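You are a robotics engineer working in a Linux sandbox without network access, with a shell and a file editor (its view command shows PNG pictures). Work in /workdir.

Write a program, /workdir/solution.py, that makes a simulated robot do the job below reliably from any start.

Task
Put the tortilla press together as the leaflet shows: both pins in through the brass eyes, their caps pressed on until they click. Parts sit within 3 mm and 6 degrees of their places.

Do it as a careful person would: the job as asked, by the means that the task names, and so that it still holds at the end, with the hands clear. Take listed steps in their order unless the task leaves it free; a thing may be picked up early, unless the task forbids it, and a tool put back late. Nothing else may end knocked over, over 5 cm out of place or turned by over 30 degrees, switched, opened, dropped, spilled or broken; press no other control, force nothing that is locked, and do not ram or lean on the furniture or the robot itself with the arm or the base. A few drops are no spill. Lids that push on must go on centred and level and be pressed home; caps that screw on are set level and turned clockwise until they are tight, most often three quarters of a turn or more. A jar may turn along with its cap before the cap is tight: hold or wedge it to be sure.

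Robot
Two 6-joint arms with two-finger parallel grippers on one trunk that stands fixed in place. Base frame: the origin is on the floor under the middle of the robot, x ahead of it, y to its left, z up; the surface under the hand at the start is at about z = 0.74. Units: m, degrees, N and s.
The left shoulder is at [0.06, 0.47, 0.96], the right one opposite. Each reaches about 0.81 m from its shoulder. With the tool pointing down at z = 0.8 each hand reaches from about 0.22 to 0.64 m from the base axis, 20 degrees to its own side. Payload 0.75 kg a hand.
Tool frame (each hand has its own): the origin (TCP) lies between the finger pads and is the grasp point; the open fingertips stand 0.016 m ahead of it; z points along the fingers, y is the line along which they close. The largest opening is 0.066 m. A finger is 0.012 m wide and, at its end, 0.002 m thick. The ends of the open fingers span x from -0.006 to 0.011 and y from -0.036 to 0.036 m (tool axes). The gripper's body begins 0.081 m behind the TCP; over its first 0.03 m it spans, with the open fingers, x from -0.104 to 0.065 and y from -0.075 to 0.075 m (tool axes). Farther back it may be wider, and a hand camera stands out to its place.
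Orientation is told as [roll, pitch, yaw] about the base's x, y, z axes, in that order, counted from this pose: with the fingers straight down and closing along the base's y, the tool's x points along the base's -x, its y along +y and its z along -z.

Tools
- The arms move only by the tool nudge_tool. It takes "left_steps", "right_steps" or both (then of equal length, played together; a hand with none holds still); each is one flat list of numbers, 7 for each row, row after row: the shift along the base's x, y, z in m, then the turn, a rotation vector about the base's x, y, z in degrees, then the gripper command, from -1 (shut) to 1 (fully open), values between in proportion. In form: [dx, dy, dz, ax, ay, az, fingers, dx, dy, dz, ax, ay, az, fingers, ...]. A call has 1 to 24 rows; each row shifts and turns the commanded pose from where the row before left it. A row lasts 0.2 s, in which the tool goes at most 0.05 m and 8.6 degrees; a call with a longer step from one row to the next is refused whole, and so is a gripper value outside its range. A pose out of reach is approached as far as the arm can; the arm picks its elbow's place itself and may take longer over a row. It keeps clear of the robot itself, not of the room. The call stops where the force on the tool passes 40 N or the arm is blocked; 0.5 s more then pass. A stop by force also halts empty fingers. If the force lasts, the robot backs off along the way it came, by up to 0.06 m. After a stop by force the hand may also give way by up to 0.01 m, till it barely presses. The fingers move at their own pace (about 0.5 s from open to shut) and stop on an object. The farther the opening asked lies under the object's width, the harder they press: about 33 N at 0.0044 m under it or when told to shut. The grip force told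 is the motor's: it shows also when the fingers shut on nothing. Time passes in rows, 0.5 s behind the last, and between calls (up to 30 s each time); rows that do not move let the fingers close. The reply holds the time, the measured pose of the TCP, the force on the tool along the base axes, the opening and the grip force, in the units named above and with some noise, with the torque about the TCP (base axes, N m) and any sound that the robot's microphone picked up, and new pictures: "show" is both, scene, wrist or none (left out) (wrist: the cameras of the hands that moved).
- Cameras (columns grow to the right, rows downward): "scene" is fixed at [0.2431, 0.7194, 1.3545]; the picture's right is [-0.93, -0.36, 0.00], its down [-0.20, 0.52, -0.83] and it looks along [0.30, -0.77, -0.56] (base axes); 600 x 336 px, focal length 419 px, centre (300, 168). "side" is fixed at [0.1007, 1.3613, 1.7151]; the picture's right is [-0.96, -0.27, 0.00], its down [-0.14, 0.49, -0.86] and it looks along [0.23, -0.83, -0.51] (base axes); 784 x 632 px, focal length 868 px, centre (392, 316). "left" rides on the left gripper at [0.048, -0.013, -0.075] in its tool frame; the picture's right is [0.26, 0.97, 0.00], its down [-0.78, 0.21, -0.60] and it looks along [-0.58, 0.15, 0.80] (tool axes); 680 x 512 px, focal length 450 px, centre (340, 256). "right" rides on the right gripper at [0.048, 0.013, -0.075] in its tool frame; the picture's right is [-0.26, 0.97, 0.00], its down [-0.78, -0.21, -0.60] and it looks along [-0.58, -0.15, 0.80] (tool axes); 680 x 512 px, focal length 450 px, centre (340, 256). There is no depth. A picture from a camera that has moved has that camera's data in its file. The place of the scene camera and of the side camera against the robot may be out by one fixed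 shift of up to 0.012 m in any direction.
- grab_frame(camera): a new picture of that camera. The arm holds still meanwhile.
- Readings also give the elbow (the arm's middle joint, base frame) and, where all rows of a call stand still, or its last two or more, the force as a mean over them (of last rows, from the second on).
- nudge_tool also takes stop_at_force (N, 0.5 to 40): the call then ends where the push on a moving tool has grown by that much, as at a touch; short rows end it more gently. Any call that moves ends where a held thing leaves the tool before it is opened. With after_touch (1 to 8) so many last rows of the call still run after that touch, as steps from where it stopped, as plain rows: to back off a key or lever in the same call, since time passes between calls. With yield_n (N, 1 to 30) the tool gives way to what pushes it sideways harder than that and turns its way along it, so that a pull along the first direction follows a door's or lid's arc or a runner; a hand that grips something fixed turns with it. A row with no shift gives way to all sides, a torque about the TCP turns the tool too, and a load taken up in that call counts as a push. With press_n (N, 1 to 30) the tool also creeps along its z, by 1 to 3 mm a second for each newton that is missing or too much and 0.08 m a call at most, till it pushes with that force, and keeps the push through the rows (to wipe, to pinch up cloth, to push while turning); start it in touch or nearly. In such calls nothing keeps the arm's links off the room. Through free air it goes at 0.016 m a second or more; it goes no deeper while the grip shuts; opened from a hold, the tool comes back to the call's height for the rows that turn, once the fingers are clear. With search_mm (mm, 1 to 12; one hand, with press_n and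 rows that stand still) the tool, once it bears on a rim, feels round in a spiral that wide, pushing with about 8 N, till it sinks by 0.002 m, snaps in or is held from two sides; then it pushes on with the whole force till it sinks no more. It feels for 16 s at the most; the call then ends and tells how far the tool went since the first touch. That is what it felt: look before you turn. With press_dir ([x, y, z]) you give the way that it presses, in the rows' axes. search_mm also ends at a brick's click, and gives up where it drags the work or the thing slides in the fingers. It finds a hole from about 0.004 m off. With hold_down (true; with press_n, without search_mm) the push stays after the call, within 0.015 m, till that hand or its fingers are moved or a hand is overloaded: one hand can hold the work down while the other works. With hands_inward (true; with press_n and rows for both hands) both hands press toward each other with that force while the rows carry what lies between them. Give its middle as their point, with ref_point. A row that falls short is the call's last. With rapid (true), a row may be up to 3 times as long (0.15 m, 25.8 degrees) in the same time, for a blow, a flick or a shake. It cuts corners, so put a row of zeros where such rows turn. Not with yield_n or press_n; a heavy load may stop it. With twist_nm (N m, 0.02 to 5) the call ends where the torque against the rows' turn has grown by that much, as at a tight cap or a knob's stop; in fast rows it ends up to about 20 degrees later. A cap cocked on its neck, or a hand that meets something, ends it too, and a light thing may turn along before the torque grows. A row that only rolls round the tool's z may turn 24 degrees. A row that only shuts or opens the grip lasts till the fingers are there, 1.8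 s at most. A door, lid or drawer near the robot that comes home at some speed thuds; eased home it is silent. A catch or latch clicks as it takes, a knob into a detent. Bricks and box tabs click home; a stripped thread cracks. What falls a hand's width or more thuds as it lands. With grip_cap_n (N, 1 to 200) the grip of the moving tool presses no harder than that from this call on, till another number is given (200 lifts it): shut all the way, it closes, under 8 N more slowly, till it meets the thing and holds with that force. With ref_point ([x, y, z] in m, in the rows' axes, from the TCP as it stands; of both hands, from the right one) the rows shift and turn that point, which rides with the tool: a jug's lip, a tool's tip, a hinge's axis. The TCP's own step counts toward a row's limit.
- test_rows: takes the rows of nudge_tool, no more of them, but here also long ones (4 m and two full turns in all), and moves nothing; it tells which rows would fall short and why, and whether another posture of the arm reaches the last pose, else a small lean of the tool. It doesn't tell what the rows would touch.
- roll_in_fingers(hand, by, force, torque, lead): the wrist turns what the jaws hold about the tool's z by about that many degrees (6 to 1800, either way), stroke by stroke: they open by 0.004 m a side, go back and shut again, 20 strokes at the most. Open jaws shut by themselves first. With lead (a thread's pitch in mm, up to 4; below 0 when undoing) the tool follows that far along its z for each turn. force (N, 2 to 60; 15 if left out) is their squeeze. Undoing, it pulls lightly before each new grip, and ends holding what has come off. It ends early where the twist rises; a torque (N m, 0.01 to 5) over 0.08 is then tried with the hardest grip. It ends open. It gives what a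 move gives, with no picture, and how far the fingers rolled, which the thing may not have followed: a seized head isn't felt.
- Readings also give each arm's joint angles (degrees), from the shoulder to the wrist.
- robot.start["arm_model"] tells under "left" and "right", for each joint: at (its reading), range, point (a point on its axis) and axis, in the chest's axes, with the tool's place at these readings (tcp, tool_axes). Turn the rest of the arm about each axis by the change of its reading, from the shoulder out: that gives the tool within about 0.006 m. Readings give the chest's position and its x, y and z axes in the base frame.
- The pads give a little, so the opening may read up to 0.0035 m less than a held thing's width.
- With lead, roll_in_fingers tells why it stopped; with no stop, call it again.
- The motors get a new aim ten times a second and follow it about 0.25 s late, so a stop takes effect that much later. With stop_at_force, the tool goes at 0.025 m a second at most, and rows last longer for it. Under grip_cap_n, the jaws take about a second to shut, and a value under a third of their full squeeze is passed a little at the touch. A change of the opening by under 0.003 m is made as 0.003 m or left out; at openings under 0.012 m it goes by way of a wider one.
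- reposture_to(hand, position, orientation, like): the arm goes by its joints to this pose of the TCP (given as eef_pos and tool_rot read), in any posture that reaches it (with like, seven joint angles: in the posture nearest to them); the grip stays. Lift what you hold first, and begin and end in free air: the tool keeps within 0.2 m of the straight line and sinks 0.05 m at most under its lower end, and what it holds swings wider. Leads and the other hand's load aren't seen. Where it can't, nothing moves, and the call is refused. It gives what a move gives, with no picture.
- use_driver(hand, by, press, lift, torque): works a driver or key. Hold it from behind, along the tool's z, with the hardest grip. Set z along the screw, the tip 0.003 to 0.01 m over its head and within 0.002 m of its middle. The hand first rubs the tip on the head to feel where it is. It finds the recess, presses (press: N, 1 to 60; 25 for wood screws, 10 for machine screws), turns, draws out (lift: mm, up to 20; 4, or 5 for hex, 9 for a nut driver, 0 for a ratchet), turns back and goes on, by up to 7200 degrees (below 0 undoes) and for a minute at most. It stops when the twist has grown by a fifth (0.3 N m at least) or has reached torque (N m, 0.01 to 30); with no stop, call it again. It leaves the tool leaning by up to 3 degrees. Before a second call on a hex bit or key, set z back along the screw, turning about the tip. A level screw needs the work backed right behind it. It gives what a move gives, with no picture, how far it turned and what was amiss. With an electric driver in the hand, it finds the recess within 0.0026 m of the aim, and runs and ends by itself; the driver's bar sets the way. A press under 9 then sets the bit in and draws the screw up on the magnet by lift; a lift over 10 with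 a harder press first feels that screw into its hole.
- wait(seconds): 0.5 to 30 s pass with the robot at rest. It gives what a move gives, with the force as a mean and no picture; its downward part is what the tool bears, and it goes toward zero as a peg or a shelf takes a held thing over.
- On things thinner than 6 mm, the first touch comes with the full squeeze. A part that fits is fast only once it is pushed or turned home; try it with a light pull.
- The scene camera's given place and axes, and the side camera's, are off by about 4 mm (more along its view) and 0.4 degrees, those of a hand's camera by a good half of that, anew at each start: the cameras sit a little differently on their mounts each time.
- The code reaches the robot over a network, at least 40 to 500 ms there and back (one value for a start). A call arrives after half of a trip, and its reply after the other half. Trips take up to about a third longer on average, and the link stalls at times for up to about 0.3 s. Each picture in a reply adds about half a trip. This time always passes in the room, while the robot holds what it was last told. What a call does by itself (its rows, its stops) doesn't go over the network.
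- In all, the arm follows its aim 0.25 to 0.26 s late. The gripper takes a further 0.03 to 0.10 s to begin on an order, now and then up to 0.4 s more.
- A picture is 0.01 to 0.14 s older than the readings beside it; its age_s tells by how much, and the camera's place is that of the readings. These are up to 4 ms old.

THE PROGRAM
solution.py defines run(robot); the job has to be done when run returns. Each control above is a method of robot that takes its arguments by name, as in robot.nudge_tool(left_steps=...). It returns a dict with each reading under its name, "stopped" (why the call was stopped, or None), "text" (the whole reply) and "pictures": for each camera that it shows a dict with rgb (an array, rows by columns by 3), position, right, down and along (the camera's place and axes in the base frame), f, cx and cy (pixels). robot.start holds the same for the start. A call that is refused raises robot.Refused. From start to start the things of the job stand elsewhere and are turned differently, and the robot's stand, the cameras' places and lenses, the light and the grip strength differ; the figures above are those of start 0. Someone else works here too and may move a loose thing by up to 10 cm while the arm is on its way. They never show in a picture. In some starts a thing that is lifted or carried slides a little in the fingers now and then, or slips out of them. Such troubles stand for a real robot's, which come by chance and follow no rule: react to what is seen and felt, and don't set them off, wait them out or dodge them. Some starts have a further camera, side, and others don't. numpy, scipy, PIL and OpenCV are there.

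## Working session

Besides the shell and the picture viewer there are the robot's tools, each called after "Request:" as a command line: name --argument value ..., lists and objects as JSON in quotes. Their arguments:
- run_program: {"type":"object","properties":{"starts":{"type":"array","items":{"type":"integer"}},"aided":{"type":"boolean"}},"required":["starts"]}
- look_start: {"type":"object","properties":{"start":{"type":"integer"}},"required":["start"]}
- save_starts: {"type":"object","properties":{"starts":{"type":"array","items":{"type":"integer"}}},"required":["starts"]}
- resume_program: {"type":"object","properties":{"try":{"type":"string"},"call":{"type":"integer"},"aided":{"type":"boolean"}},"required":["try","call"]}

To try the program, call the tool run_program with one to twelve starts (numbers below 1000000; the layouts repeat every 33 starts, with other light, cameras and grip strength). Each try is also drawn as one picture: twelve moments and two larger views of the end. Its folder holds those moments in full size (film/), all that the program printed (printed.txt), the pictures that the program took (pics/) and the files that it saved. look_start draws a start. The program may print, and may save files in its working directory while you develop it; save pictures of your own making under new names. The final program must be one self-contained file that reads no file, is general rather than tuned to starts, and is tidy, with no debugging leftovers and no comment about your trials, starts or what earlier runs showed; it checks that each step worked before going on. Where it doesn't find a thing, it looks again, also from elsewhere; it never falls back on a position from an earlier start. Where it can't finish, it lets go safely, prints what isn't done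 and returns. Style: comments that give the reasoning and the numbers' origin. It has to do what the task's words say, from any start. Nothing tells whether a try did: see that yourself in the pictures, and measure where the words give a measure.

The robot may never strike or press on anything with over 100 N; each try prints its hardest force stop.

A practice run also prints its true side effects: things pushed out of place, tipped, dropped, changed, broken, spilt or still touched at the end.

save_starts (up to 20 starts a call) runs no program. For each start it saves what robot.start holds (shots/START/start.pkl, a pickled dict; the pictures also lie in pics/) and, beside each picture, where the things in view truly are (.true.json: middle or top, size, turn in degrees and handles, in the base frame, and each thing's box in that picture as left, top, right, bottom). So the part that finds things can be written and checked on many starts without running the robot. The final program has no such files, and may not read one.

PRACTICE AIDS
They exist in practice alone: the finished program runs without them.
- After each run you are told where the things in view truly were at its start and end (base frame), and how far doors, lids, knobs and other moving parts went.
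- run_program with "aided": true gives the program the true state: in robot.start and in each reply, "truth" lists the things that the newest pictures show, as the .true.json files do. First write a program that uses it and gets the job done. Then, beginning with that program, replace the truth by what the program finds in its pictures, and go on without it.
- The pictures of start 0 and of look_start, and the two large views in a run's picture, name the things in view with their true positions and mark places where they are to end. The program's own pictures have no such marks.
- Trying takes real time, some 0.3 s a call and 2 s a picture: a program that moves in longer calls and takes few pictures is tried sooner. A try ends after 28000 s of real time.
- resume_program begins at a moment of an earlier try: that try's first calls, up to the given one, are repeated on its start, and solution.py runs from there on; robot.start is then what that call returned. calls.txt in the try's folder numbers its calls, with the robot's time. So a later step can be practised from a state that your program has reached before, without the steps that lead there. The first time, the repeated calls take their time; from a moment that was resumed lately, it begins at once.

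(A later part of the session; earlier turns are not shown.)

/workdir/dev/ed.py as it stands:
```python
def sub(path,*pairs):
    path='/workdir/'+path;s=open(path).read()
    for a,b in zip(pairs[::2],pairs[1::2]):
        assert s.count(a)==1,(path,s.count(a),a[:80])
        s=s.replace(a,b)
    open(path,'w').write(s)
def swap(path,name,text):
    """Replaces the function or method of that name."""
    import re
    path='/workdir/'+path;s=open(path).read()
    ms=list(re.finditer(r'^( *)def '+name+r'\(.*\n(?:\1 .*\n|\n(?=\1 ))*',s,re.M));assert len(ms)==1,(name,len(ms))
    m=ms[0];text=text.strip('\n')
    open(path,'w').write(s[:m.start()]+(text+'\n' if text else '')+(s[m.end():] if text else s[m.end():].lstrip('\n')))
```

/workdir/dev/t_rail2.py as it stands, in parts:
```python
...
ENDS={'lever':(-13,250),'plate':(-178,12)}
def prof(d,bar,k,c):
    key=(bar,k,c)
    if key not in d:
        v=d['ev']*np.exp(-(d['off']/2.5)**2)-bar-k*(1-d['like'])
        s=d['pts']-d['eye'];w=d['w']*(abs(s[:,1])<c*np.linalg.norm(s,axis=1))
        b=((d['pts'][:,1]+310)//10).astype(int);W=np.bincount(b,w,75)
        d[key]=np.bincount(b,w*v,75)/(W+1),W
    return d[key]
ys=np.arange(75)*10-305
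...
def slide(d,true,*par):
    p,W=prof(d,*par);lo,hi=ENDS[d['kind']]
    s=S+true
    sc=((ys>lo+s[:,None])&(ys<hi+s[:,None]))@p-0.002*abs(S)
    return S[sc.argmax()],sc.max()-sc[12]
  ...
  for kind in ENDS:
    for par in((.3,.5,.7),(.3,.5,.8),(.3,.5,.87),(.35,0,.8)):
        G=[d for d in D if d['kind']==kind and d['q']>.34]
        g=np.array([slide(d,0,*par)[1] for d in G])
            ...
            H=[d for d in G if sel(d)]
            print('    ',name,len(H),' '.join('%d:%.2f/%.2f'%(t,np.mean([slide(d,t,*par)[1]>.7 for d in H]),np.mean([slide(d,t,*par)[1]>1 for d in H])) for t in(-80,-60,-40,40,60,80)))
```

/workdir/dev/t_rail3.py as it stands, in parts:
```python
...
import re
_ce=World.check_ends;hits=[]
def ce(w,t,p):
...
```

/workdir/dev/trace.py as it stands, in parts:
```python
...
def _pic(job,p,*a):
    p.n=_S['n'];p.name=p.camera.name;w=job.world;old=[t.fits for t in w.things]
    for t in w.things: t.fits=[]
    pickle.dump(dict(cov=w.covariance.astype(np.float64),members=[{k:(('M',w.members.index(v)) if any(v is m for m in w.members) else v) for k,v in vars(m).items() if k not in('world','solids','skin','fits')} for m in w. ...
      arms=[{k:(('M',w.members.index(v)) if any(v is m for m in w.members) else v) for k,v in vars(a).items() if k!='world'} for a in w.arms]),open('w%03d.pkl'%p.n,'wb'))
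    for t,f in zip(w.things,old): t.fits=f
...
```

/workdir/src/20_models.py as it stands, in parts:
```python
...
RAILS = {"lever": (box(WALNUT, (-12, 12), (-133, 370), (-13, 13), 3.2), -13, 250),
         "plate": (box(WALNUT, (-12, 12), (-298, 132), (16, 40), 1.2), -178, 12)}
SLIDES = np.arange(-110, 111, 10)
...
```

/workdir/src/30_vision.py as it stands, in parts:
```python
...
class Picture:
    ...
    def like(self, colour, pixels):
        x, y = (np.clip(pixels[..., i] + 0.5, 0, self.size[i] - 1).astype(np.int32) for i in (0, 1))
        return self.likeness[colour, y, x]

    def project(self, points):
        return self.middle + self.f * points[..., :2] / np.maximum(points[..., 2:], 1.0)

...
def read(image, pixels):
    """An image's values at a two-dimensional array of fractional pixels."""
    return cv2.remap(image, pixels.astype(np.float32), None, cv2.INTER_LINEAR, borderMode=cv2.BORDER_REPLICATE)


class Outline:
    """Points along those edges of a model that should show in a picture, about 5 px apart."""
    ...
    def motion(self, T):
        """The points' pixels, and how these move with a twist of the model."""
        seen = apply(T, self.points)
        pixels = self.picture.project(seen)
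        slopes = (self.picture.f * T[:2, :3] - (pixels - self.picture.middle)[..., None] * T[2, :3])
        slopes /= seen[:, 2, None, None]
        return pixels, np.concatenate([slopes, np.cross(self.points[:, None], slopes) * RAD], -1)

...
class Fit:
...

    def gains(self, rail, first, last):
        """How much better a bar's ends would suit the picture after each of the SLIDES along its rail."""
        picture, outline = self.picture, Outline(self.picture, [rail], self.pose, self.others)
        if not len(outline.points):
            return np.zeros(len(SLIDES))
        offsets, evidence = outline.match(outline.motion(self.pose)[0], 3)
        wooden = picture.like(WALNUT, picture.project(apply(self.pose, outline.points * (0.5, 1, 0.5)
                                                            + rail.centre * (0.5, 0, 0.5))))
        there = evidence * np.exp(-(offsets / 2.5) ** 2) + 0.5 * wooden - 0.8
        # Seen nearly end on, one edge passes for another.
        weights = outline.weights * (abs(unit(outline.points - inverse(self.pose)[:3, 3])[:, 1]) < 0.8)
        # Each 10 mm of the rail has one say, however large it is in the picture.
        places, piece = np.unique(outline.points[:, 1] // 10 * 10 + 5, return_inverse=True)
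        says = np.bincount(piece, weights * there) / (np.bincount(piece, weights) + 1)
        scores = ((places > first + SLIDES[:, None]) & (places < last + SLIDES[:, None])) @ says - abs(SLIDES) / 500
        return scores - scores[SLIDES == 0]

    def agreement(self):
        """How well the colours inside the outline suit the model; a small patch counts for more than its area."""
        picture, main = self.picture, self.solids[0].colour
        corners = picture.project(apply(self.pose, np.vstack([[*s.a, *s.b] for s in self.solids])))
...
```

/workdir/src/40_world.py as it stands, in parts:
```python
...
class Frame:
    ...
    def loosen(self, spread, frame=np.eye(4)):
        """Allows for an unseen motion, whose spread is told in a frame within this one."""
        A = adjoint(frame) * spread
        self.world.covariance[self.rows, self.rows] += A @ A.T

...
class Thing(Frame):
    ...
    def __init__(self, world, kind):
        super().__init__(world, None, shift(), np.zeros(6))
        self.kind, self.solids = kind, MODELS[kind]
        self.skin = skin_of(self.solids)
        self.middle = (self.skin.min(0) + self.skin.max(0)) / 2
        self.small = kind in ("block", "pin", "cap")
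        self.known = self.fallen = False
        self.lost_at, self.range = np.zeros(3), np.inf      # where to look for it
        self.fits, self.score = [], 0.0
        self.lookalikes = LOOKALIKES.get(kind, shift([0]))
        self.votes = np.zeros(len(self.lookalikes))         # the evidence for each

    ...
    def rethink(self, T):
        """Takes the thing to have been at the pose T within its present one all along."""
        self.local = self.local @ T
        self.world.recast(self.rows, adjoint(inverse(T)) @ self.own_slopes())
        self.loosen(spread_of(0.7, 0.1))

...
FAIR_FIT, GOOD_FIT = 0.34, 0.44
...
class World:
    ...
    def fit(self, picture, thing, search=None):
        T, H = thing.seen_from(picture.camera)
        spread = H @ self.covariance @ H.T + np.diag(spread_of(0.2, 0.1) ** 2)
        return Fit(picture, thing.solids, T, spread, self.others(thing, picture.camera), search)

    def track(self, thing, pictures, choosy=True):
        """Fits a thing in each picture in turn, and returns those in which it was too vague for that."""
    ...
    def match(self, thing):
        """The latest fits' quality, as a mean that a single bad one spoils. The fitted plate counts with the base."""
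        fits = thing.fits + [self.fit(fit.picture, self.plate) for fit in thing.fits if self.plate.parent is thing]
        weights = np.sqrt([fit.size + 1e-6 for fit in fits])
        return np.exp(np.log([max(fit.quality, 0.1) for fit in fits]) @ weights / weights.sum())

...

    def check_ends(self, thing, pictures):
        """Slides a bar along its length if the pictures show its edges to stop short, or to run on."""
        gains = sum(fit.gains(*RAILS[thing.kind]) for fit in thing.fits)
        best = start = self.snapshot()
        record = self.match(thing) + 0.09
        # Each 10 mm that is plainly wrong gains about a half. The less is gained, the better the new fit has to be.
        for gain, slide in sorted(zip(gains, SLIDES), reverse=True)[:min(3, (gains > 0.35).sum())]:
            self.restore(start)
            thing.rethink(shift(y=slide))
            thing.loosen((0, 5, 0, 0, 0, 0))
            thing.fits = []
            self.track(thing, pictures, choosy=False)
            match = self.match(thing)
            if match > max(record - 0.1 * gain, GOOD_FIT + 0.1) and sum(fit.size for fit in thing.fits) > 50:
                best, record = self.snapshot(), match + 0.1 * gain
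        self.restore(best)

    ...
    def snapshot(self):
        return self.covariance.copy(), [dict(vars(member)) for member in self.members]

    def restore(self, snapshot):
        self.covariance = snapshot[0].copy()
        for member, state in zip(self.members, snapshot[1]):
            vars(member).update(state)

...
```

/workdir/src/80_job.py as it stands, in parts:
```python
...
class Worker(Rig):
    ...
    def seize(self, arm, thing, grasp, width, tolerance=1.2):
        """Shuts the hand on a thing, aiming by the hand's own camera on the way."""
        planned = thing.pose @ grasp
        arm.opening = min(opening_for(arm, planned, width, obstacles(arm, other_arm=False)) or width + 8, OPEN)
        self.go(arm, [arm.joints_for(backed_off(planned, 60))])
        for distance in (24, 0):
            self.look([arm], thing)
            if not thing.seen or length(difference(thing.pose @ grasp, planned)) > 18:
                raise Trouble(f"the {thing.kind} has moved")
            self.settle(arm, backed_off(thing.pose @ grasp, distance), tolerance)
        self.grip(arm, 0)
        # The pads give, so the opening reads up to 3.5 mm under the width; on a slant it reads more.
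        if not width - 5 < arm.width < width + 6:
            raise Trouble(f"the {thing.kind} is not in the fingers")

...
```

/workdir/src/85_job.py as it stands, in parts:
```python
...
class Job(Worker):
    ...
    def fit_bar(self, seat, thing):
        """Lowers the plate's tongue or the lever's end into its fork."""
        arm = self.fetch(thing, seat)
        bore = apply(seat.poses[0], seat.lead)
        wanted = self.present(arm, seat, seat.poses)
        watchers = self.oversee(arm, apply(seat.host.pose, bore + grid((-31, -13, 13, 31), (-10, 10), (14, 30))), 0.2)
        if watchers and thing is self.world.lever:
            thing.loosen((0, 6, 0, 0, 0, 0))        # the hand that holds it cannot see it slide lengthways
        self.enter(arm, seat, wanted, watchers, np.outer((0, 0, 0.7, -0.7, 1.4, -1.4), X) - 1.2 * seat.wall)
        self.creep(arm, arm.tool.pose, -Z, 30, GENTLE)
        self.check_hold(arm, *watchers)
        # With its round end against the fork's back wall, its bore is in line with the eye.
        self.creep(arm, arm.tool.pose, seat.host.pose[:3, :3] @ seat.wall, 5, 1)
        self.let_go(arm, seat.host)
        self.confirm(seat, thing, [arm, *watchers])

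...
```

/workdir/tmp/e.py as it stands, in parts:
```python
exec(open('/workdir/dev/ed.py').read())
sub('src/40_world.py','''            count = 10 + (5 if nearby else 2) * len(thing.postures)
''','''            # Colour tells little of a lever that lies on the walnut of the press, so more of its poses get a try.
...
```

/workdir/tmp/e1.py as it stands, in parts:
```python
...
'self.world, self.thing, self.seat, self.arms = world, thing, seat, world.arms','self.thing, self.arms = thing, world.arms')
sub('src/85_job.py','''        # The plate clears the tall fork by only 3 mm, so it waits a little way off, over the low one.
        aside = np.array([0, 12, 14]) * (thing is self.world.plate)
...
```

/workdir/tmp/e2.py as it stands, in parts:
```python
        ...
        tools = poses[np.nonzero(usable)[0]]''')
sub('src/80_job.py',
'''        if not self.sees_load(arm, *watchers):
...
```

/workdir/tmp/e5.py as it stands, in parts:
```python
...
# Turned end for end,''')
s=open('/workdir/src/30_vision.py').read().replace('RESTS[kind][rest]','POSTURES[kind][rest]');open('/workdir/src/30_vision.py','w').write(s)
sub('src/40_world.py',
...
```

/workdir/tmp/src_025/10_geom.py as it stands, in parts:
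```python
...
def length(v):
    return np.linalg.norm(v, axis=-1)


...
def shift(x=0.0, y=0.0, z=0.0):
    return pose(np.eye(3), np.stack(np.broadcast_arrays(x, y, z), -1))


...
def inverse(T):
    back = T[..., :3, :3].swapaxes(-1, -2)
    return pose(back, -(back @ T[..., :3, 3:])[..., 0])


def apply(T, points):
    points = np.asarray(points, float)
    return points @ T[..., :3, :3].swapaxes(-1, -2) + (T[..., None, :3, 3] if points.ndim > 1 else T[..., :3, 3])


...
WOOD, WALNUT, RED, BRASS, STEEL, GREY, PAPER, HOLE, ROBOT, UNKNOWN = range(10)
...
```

```bash
cd /workdir/dev && python3 - <<'E'
s=open('t_rail2.py').read()
s=s.replace("w=d['w']*(abs(s[:,1])<c*np.linalg.norm(s,axis=1))","w=d['w']*(abs(d['pts'][:,1:2]-ENDS[d['kind']]).min(1)>c*abs(s[:,1])/np.linalg.norm(s[:,::2],axis=1))")
s=s.replace("((.3,.5,.7),(.3,.5,.8),(.3,.5,.87),(.35,0,.8))","((.3,.5,16),(.3,.5,21),(.3,.5,26),(.35,.5,21))").replace(">.7 for",">.5 for").replace("d['q']>.34]","d['q']>.34 and d['run']!='022_start137']").replace("(-80,-60,-40,40,60,80)","(-70,-40,-20,20,40,70)")
open('t_rail2.py','w').write(s)
E
python3 t_rail2.py;  python3 - <<'E'
from t_rail2 import *
for kind in ENDS:
    G=sorted([d for d in D if d['kind']==kind],key=lambda d:-slide(d,0,.3,.5,21)[1])[:8]
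    for d in G:
        p,W=prof(d,.3,.5,21);i=np.nonzero(W)[0]
        print(kind,d['run'],d['n'],d['ctx'],d['own'],'q%.2f'%d['q'],'%d %.1f'%slide(d,0,.3,.5,21),'y0',ys[i[0]],' '.join('%d'%round(10*v) for v in p[i[0]:i[-1]+1]))
E
```

```text
lever (0.3, 0.5, 16) 530 false gains top [0.6 0.3 0.3 0.2 0.2 0.2 0.2 0.2 0.2 0.2]
     seize 114 -70:0.49/0.42 -40:0.35/0.23 -20:0.04/0.00 20:0.23/0.01 40:0.74/0.60 70:0.89/0.87
     own 248 -70:0.20/0.16 -40:0.05/0.03 -20:0.00/0.00 20:0.00/0.00 40:0.09/0.03 70:0.54/0.33
     watch 138 -70:0.98/0.91 -40:0.91/0.78 -20:0.68/0.12 20:0.14/0.00 40:0.98/0.73 70:0.99/0.97
lever (0.3, 0.5, 21) 530 false gains top [0.6 0.3 0.3 0.3 0.3 0.3 0.2 0.2 0.2 0.2]
     seize 114 -70:0.46/0.39 -40:0.28/0.13 -20:0.03/0.00 20:0.13/0.00 40:0.70/0.51 70:0.87/0.86
     own 248 -70:0.20/0.14 -40:0.03/0.02 -20:0.00/0.00 20:0.00/0.00 40:0.07/0.01 70:0.53/0.31
     watch 138 -70:0.98/0.91 -40:0.90/0.77 -20:0.62/0.08 20:0.12/0.00 40:0.98/0.72 70:0.99/0.97
lever (0.3, 0.5, 26) 530 false gains top [0.6 0.4 0.3 0.3 0.3 0.3 0.2 0.2 0.2 0.2]
     seize 114 -70:0.39/0.31 -40:0.18/0.07 -20:0.02/0.00 20:0.04/0.00 40:0.65/0.43 70:0.86/0.85
     own 248 -70:0.18/0.12 -40:0.03/0.01 -20:0.00/0.00 20:0.00/0.00 40:0.02/0.00 70:0.53/0.27
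     watch 138 -70:0.98/0.91 -40:0.90/0.75 -20:0.57/0.06 20:0.12/0.00 40:0.98/0.72 70:0.99/0.97
lever (0.35, 0.5, 21) 530 false gains top [0.4 0.4 0.3 0.3 0.3 0.2 0.2 0.2 0.2 0.2]
     seize 114 -70:0.46/0.37 -40:0.28/0.14 -20:0.01/0.00 20:0.07/0.00 40:0.67/0.45 70:0.89/0.85
     own 248 -70:0.18/0.13 -40:0.03/0.02 -20:0.00/0.00 20:0.00/0.00 40:0.06/0.00 70:0.52/0.27
     watch 138 -70:0.99/0.96 -40:0.96/0.79 -20:0.71/0.16 20:0.01/0.00 40:0.98/0.54 70:0.99/0.96
plate (0.3, 0.5, 16) 611 false gains top [0.4 0.3 0.3 0.3 0.3 0.2 0.2 0.2 0.2 0.2]
     seize 108 -70:1.00/0.99 -40:0.95/0.49 -20:0.06/0.00 20:0.09/0.00 40:0.65/0.24 70:1.00/0.99
     own 260 -70:0.90/0.79 -40:0.24/0.03 -20:0.00/0.00 20:0.01/0.00 40:0.70/0.20 70:1.00/0.98
     watch 157 -70:1.00/1.00 -40:1.00/0.92 -20:0.52/0.02 20:0.94/0.50 40:0.99/0.94 70:0.99/0.99
plate (0.3, 0.5, 21) 611 false gains top [0.2 0.2 0.2 0.2 0.2 0.2 0.1 0.1 0.1 0.1]
     seize 108 -70:0.99/0.95 -40:0.68/0.25 -20:0.02/0.00 20:0.03/0.00 40:0.40/0.19 70:1.00/1.00
     own 260 -70:0.89/0.65 -40:0.10/0.01 -20:0.00/0.00 20:0.00/0.00 40:0.70/0.13 70:1.00/0.98
     watch 157 -70:1.00/1.00 -40:1.00/0.92 -20:0.52/0.02 20:0.93/0.51 40:0.99/0.94 70:0.99/0.99
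plate (0.3, 0.5, 26) 611 false gains top [0.2 0.2 0.2 0.2 0.2 0.1 0.1 0.1 0.1 0.1]
     seize 108 -70:1.00/0.95 -40:0.46/0.14 -20:0.02/0.00 20:0.00/0.00 40:0.34/0.13 70:1.00/1.00
     own 260 -70:0.86/0.44 -40:0.02/0.00 -20:0.00/0.00 20:0.00/0.00 40:0.70/0.10 70:0.99/0.97
     watch 157 -70:1.00/1.00 -40:1.00/0.93 -20:0.52/0.02 20:0.94/0.52 40:0.99/0.94 70:0.99/0.99
plate (0.35, 0.5, 21) 611 false gains top [0.2 0.2 0.2 0.2 0.2 0.2 0.1 0.1 0.1 0.1]
     seize 108 -70:0.99/0.95 -40:0.58/0.19 -20:0.02/0.00 20:0.00/0.00 40:0.40/0.18 70:1.00/1.00
     own 260 -70:0.86/0.57 -40:0.10/0.00 -20:0.00/0.00 20:0.00/0.00 40:0.62/0.07 70:0.99/0.97
     watch 157 -70:1.00/0.99 -40:0.99/0.79 -20:0.45/0.00 20:0.96/0.53 40:0.99/0.95 70:1.00/0.99
lever 022_start137 52 pick True q0.30 90 1.5 y0 55 -7 -7 -3 0 1 3 4 4 4 5 5 4 4 0 0 0 0 0 0 0 0 0 0 0 0 0 0 0 0 0 0 0 2
lever 022_start137 41 seize False q0.55 90 1.3 y0 65 -1 -2 3 2 5 5 5 5 5 5 5 5 4 4 4 0 0 0 0 0 0 0 0 0 0 3 4 4 4 3 3 -1
lever 022_start137 54 put_down True q0.38 80 0.9 y0 55 -5 -6 0 2 1 3 6 5 5 6 5 5 5
lever 022_start137 48 seize False q0.51 90 0.8 y0 65 -7 -3 3 3 5 5 5 5 5 4 4 4 4 3 0 0 0 0 0 0 0 0 0 0 0 0 0 0 3 3 1 1
lever 026_start199 337 fit_bar False q0.77 -90 0.6 y0 -115 -2 -1 1 2 2 2 2 2 -2 -1 0 1 2 2 0 1 1 3 5 5 5 4 4 2
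lever 026_start207 396 enter False q0.80 20 0.3 y0 -85 -5 -5 -7 -4 -6 -4 -4 0 -3 -1 2 5 5 0 0 0 0 0 0 0 0 0 4 5 5 5 5 5 5 5 5 3
lever 023_start154 414 enter False q0.83 20 0.3 y0 -135 -7 -6 -5 -6 -5 -6 -6 -6 -4 -2 0 -1 1 -3 -1 5 6 6 6 6 6 3
lever 022_start132 362 enter False q0.49 -10 0.3 y0 -135 -7 -4 -2 -1 -2 -2 -2 -2 -3 -4 -2 -2 3 0 0 0 1 1 2 2
plate 024_start169 99 seize False q0.05 -120 4.6 y0 -135 -2 -2 -3 -3 -1 0 -6 -7 -7 -7 -7 -7 -5 0 0 0 0 0 0 -5 -5 -6 -6 -5 -5 -4 -5 -7
plate 022_start140 84 seize False q0.06 -60 1.9 y0 -135 -2 -2 1 0 -1 1 1 1 0 -3 -6 -6 -6 0 0 0 0 0 -6 -6 -5 -4 -2 -1 -1 -1 -2 -4
plate 022_start140 130 enter False q0.58 10 0.2 y0 -95 1 3 4 4 2 3 3 4 5 5 4 3 -7 -7 -7 -7 -7 -7 -7 -6 -4
plate 024_start173 96 enter False q0.64 10 0.2 y0 -95 2 5 5 5 4 5 5 5 5 5 3 2 -7 -7 -7 -7 -7 -7 -7 -6 -6 -2
plate 022_start135 109 inspect False q0.62 10 0.2 y0 -255 -7 -7 -7 -7 -7 -6 -7 -5 -2 6 6 5 5 6 5 5 5 5 5 6 6 5 5 5 4 5 2 0 0 -3
plate 022_start148 94 enter False q0.59 10 0.2 y0 -115 1 0 0 3 4 4 3 4 5 5 5 4 4 2 -7 -7 -7 -7 -7 -7 -7 -7 -7 -6 -5 -6
plate 024_start171 115 enter False q0.55 10 0.2 y0 -55 2 1 2 4 4 4 4 2 -1 -3 -3 -2 -2 -1 -1 -2 -2 -3 -4 -6
plate 022_start137 161 fit_bar False q0.58 -20 0.2 y0 -115 5 0 0 5 5 5 3 5 5 6 4 -1 -1 -1 -7 -7 -7 -7 -7 -7 -7 -6 -5 -2 -2 -2
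```

```bash
cd /workdir && python3 - <<'E'
import sys; sys.path.insert(0,'dev')
from ed import *
swap('src/30_vision.py','gains','''
    def gains(self, rail, first, last):
        """How much better a bar's ends would suit the picture after each of the SLIDES along its rail."""
        picture, outline = self.picture, Outline(self.picture, [rail], self.pose, self.others)
        points = outline.points
        if not len(points):
            return np.zeros(len(SLIDES))
        offsets, evidence = outline.match(outline.motion(self.pose)[0], 3)
        within = picture.project(apply(self.pose, points + (rail.centre - points) * (0.5, 0, 0.5)))
        there = evidence * np.exp(-(offsets / 2.5) ** 2) + 0.5 * picture.like(WALNUT, within) - 0.83
        # Seen on a slant, a far edge passes for a near one over a stretch at each end.
        sight = points - inverse(self.pose)[:3, 3]
        telling = abs(points[:, 1:2] - (first, last)).min(1) > 21 * abs(sight[:, 1]) / length(sight[:, ::2])
        # Each 10 mm of the rail has one say, however large it is in the picture.
        places, piece = np.unique(points[:, 1] // 10 * 10 + 5, return_inverse=True)
        weights = outline.weights * telling
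        says = np.bincount(piece, weights * there) / (np.bincount(piece, weights) + 1)
        scores = ((places > first + SLIDES[:, None]) & (places < last + SLIDES[:, None])) @ says - abs(SLIDES) / 500
        return scores - scores[SLIDES == 0]
''')
swap('src/40_world.py','check_ends','''
    def check_ends(self, thing, pictures):
        """Slides a bar along its length if the pictures show its edges to stop short, or to run on."""
        gains = sum(fit.gains(*RAILS[thing.kind]) for fit in thing.fits)
        # Each 10 mm that is plainly wrong gains about a half. The less is gained, the better the new fit has to be.
        if gains.max() > 0.5:
            former, record = self.snapshot(), max(self.match(thing) + 0.1 * (1.1 - gains.max()), GOOD_FIT + 0.1)
            thing.rethink(shift(y=SLIDES[gains.argmax()]))
            thing.loosen((0, 6, 0, 0, 0, 0))
            thing.fits = []
            self.track(thing, pictures, choosy=False)
            if self.match(thing) < record or sum(fit.size for fit in thing.fits) < 50:
                self.restore(former)
''')
sub('src/85_job.py','thing.loosen((0, 6, 0, 0, 0, 0))','thing.loosen((0, 7, 0, 0, 0, 0))')
E
awk 'length>120' src/*.py; cd dev; export OMP_NUM_THREADS=1; python3 t_207.py | grep "^((" | sed 's/ y \[.*pinch/ pinch/'; (timeout 500 python3 t_rail3.py '02[46]' > ../tmp/ra.txt 2>&1 & timeout 500 python3 t_rail3.py '02[23]' > ../tmp/rb.txt 2>&1; wait); sed 's/np.float64//g' ../tmp/ra.txt ../tmp/rb.txt
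```

```text
(('424_right',), 0.3) [('bas', [(85, 33)]), ('lev', [(85, 220)])] bore [ 580.11 -165.2   765.72] pinch [-25.28 109.24  48.41]
(('428_right',), 0.2) [('bas', [(81, 36)]), ('pla', [(73, 13)]), ('lev', [(78, 129)])] bore [ 580.72 -165.33  765.36] pinch [  0.5  117.8   19.98]
(('435_right',), 0.2) [('bas', [(83, 46)]), ('pla', [(74, 21)]), ('lev', [(83, 177)])] bore [ 580.59 -168.98  808.01] pinch [  0.38 124.61  -2.09]
(('439_right', '440_left'), 0.7) [('bas', [(75, 33), (69, 261)]), ('pla', [(88, 93), (78, 125)]), ('lev', [(82, 140), (78, 157)])] bore [258.9    2.59 871.83] pinch [  0.66 212.15  -2.52]
(('442_right', '443_left'), 0.6) [('bas', [(88, 40), (79, 231)]), ('pla', [(84, 140), (77, 124)]), ('lev', [(86, 164), (76, 145)])] bore [265.64   0.57 872.12] pinch [  0.34 212.87  -3.8 ]
(('383_right',), 0.5) [('bas', [(85, 104)]), ('lev', [(66, 220)])] bore [ 391.02 -121.91  765.45] pinch [20.29 95.08 42.63]
(('386_right',), 0.3) [('bas', [(74, 128)]), ('lev', [(88, 209)])] bore [ 391.42 -121.9   765.53] pinch [ -0.83 113.27  20.15]
(('396_right',), 0.1) [('bas', [(47, 47)]), ('pla', [(54, 17)]), ('lev', [(78, 190)])] bore [ 374.14 -108.15  805.23] pinch [  0.06 117.74  -4.17]
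(('400_right', '401_left'), 0.6) [('bas', [(75, 177), (49, 12)]), ('pla', [(81, 116), (73, 113)]), ('lev', [(89, 138), (64, 111)])] bore [238.4   13.45 876.24] pinch [ -0.11 159.94  -4.5 ]
(('403_right', '404_left'), 0.6) [('bas', [(63, 87), (78, 202)]), ('pla', [(71, 84), (75, 124)]), ('lev', [(88, 143), (65, 145)])] bore [493.55   4.52 888.43] pinch [ 0.18 77.47 -4.67]
(('412_right', '413_left'), 0.4) [('bas', [(66, 85), (78, 199)]), ('pla', [(86, 72), (73, 123)]), ('lev', [(86, 152), (82, 116)])] bore [491.06   0.93 875.74] pinch [ 0.17 77.52 -4.7 ]
720
022_start137 [41] seize lever [((1.3), (91.6), (0.55), (0.72))]
022_start137 [48] seize lever [((0.88), (92.4), (0.51), (0.71))]
1136
```

```bash
cd /workdir && python3 - <<'E'
import sys; sys.path.insert(0,'dev')
from ed import *
sub('src/40_world.py','''        self.fits, self.score = [], 0.0
''','''        # How far it may seem to shift while a hand comes for it. A bar's shift along its length hardly shows.
        self.slack = 4 if kind in RAILS else 18
        self.fits, self.score = [], 0.0
''')
sub('src/80_job.py','''planned)) > 18:
''','''planned)) > thing.slack:
                thing.slack += 6            # if it is only the pictures that disagree, they will do so again
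''')
E
awk 'length>120' src/*.py; sed -n 104,122p src/80_job.py; python3 dev/build.py dev/trace.py dev/x_1.py && cp -r src tmp/src_027
```

```text
    def seize(self, arm, thing, grasp, width, tolerance=1.2):
        """Shuts the hand on a thing, aiming by the hand's own camera on the way."""
        planned = thing.pose @ grasp
        arm.opening = min(opening_for(arm, planned, width, obstacles(arm, other_arm=False)) or width + 8, OPEN)
        self.go(arm, [arm.joints_for(backed_off(planned, 60))])
        for distance in (24, 0):
            self.look([arm], thing)
            if not thing.seen or length(difference(thing.pose @ grasp, planned)) > thing.slack:
                thing.slack += 6            # if it is only the pictures that disagree, they will do so again
                raise Trouble(f"the {thing.kind} has moved")
            self.settle(arm, backed_off(thing.pose @ grasp, distance), tolerance)
        self.grip(arm, 0)
        # The pads give, so the opening reads up to 3.5 mm under the width; on a slant it reads more.
        if not width - 5 < arm.width < width + 6:
            raise Trouble(f"the {thing.kind} is not in the fingers")

    def pick(self, move):
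        arm, thing = move.arm, move.thing
```

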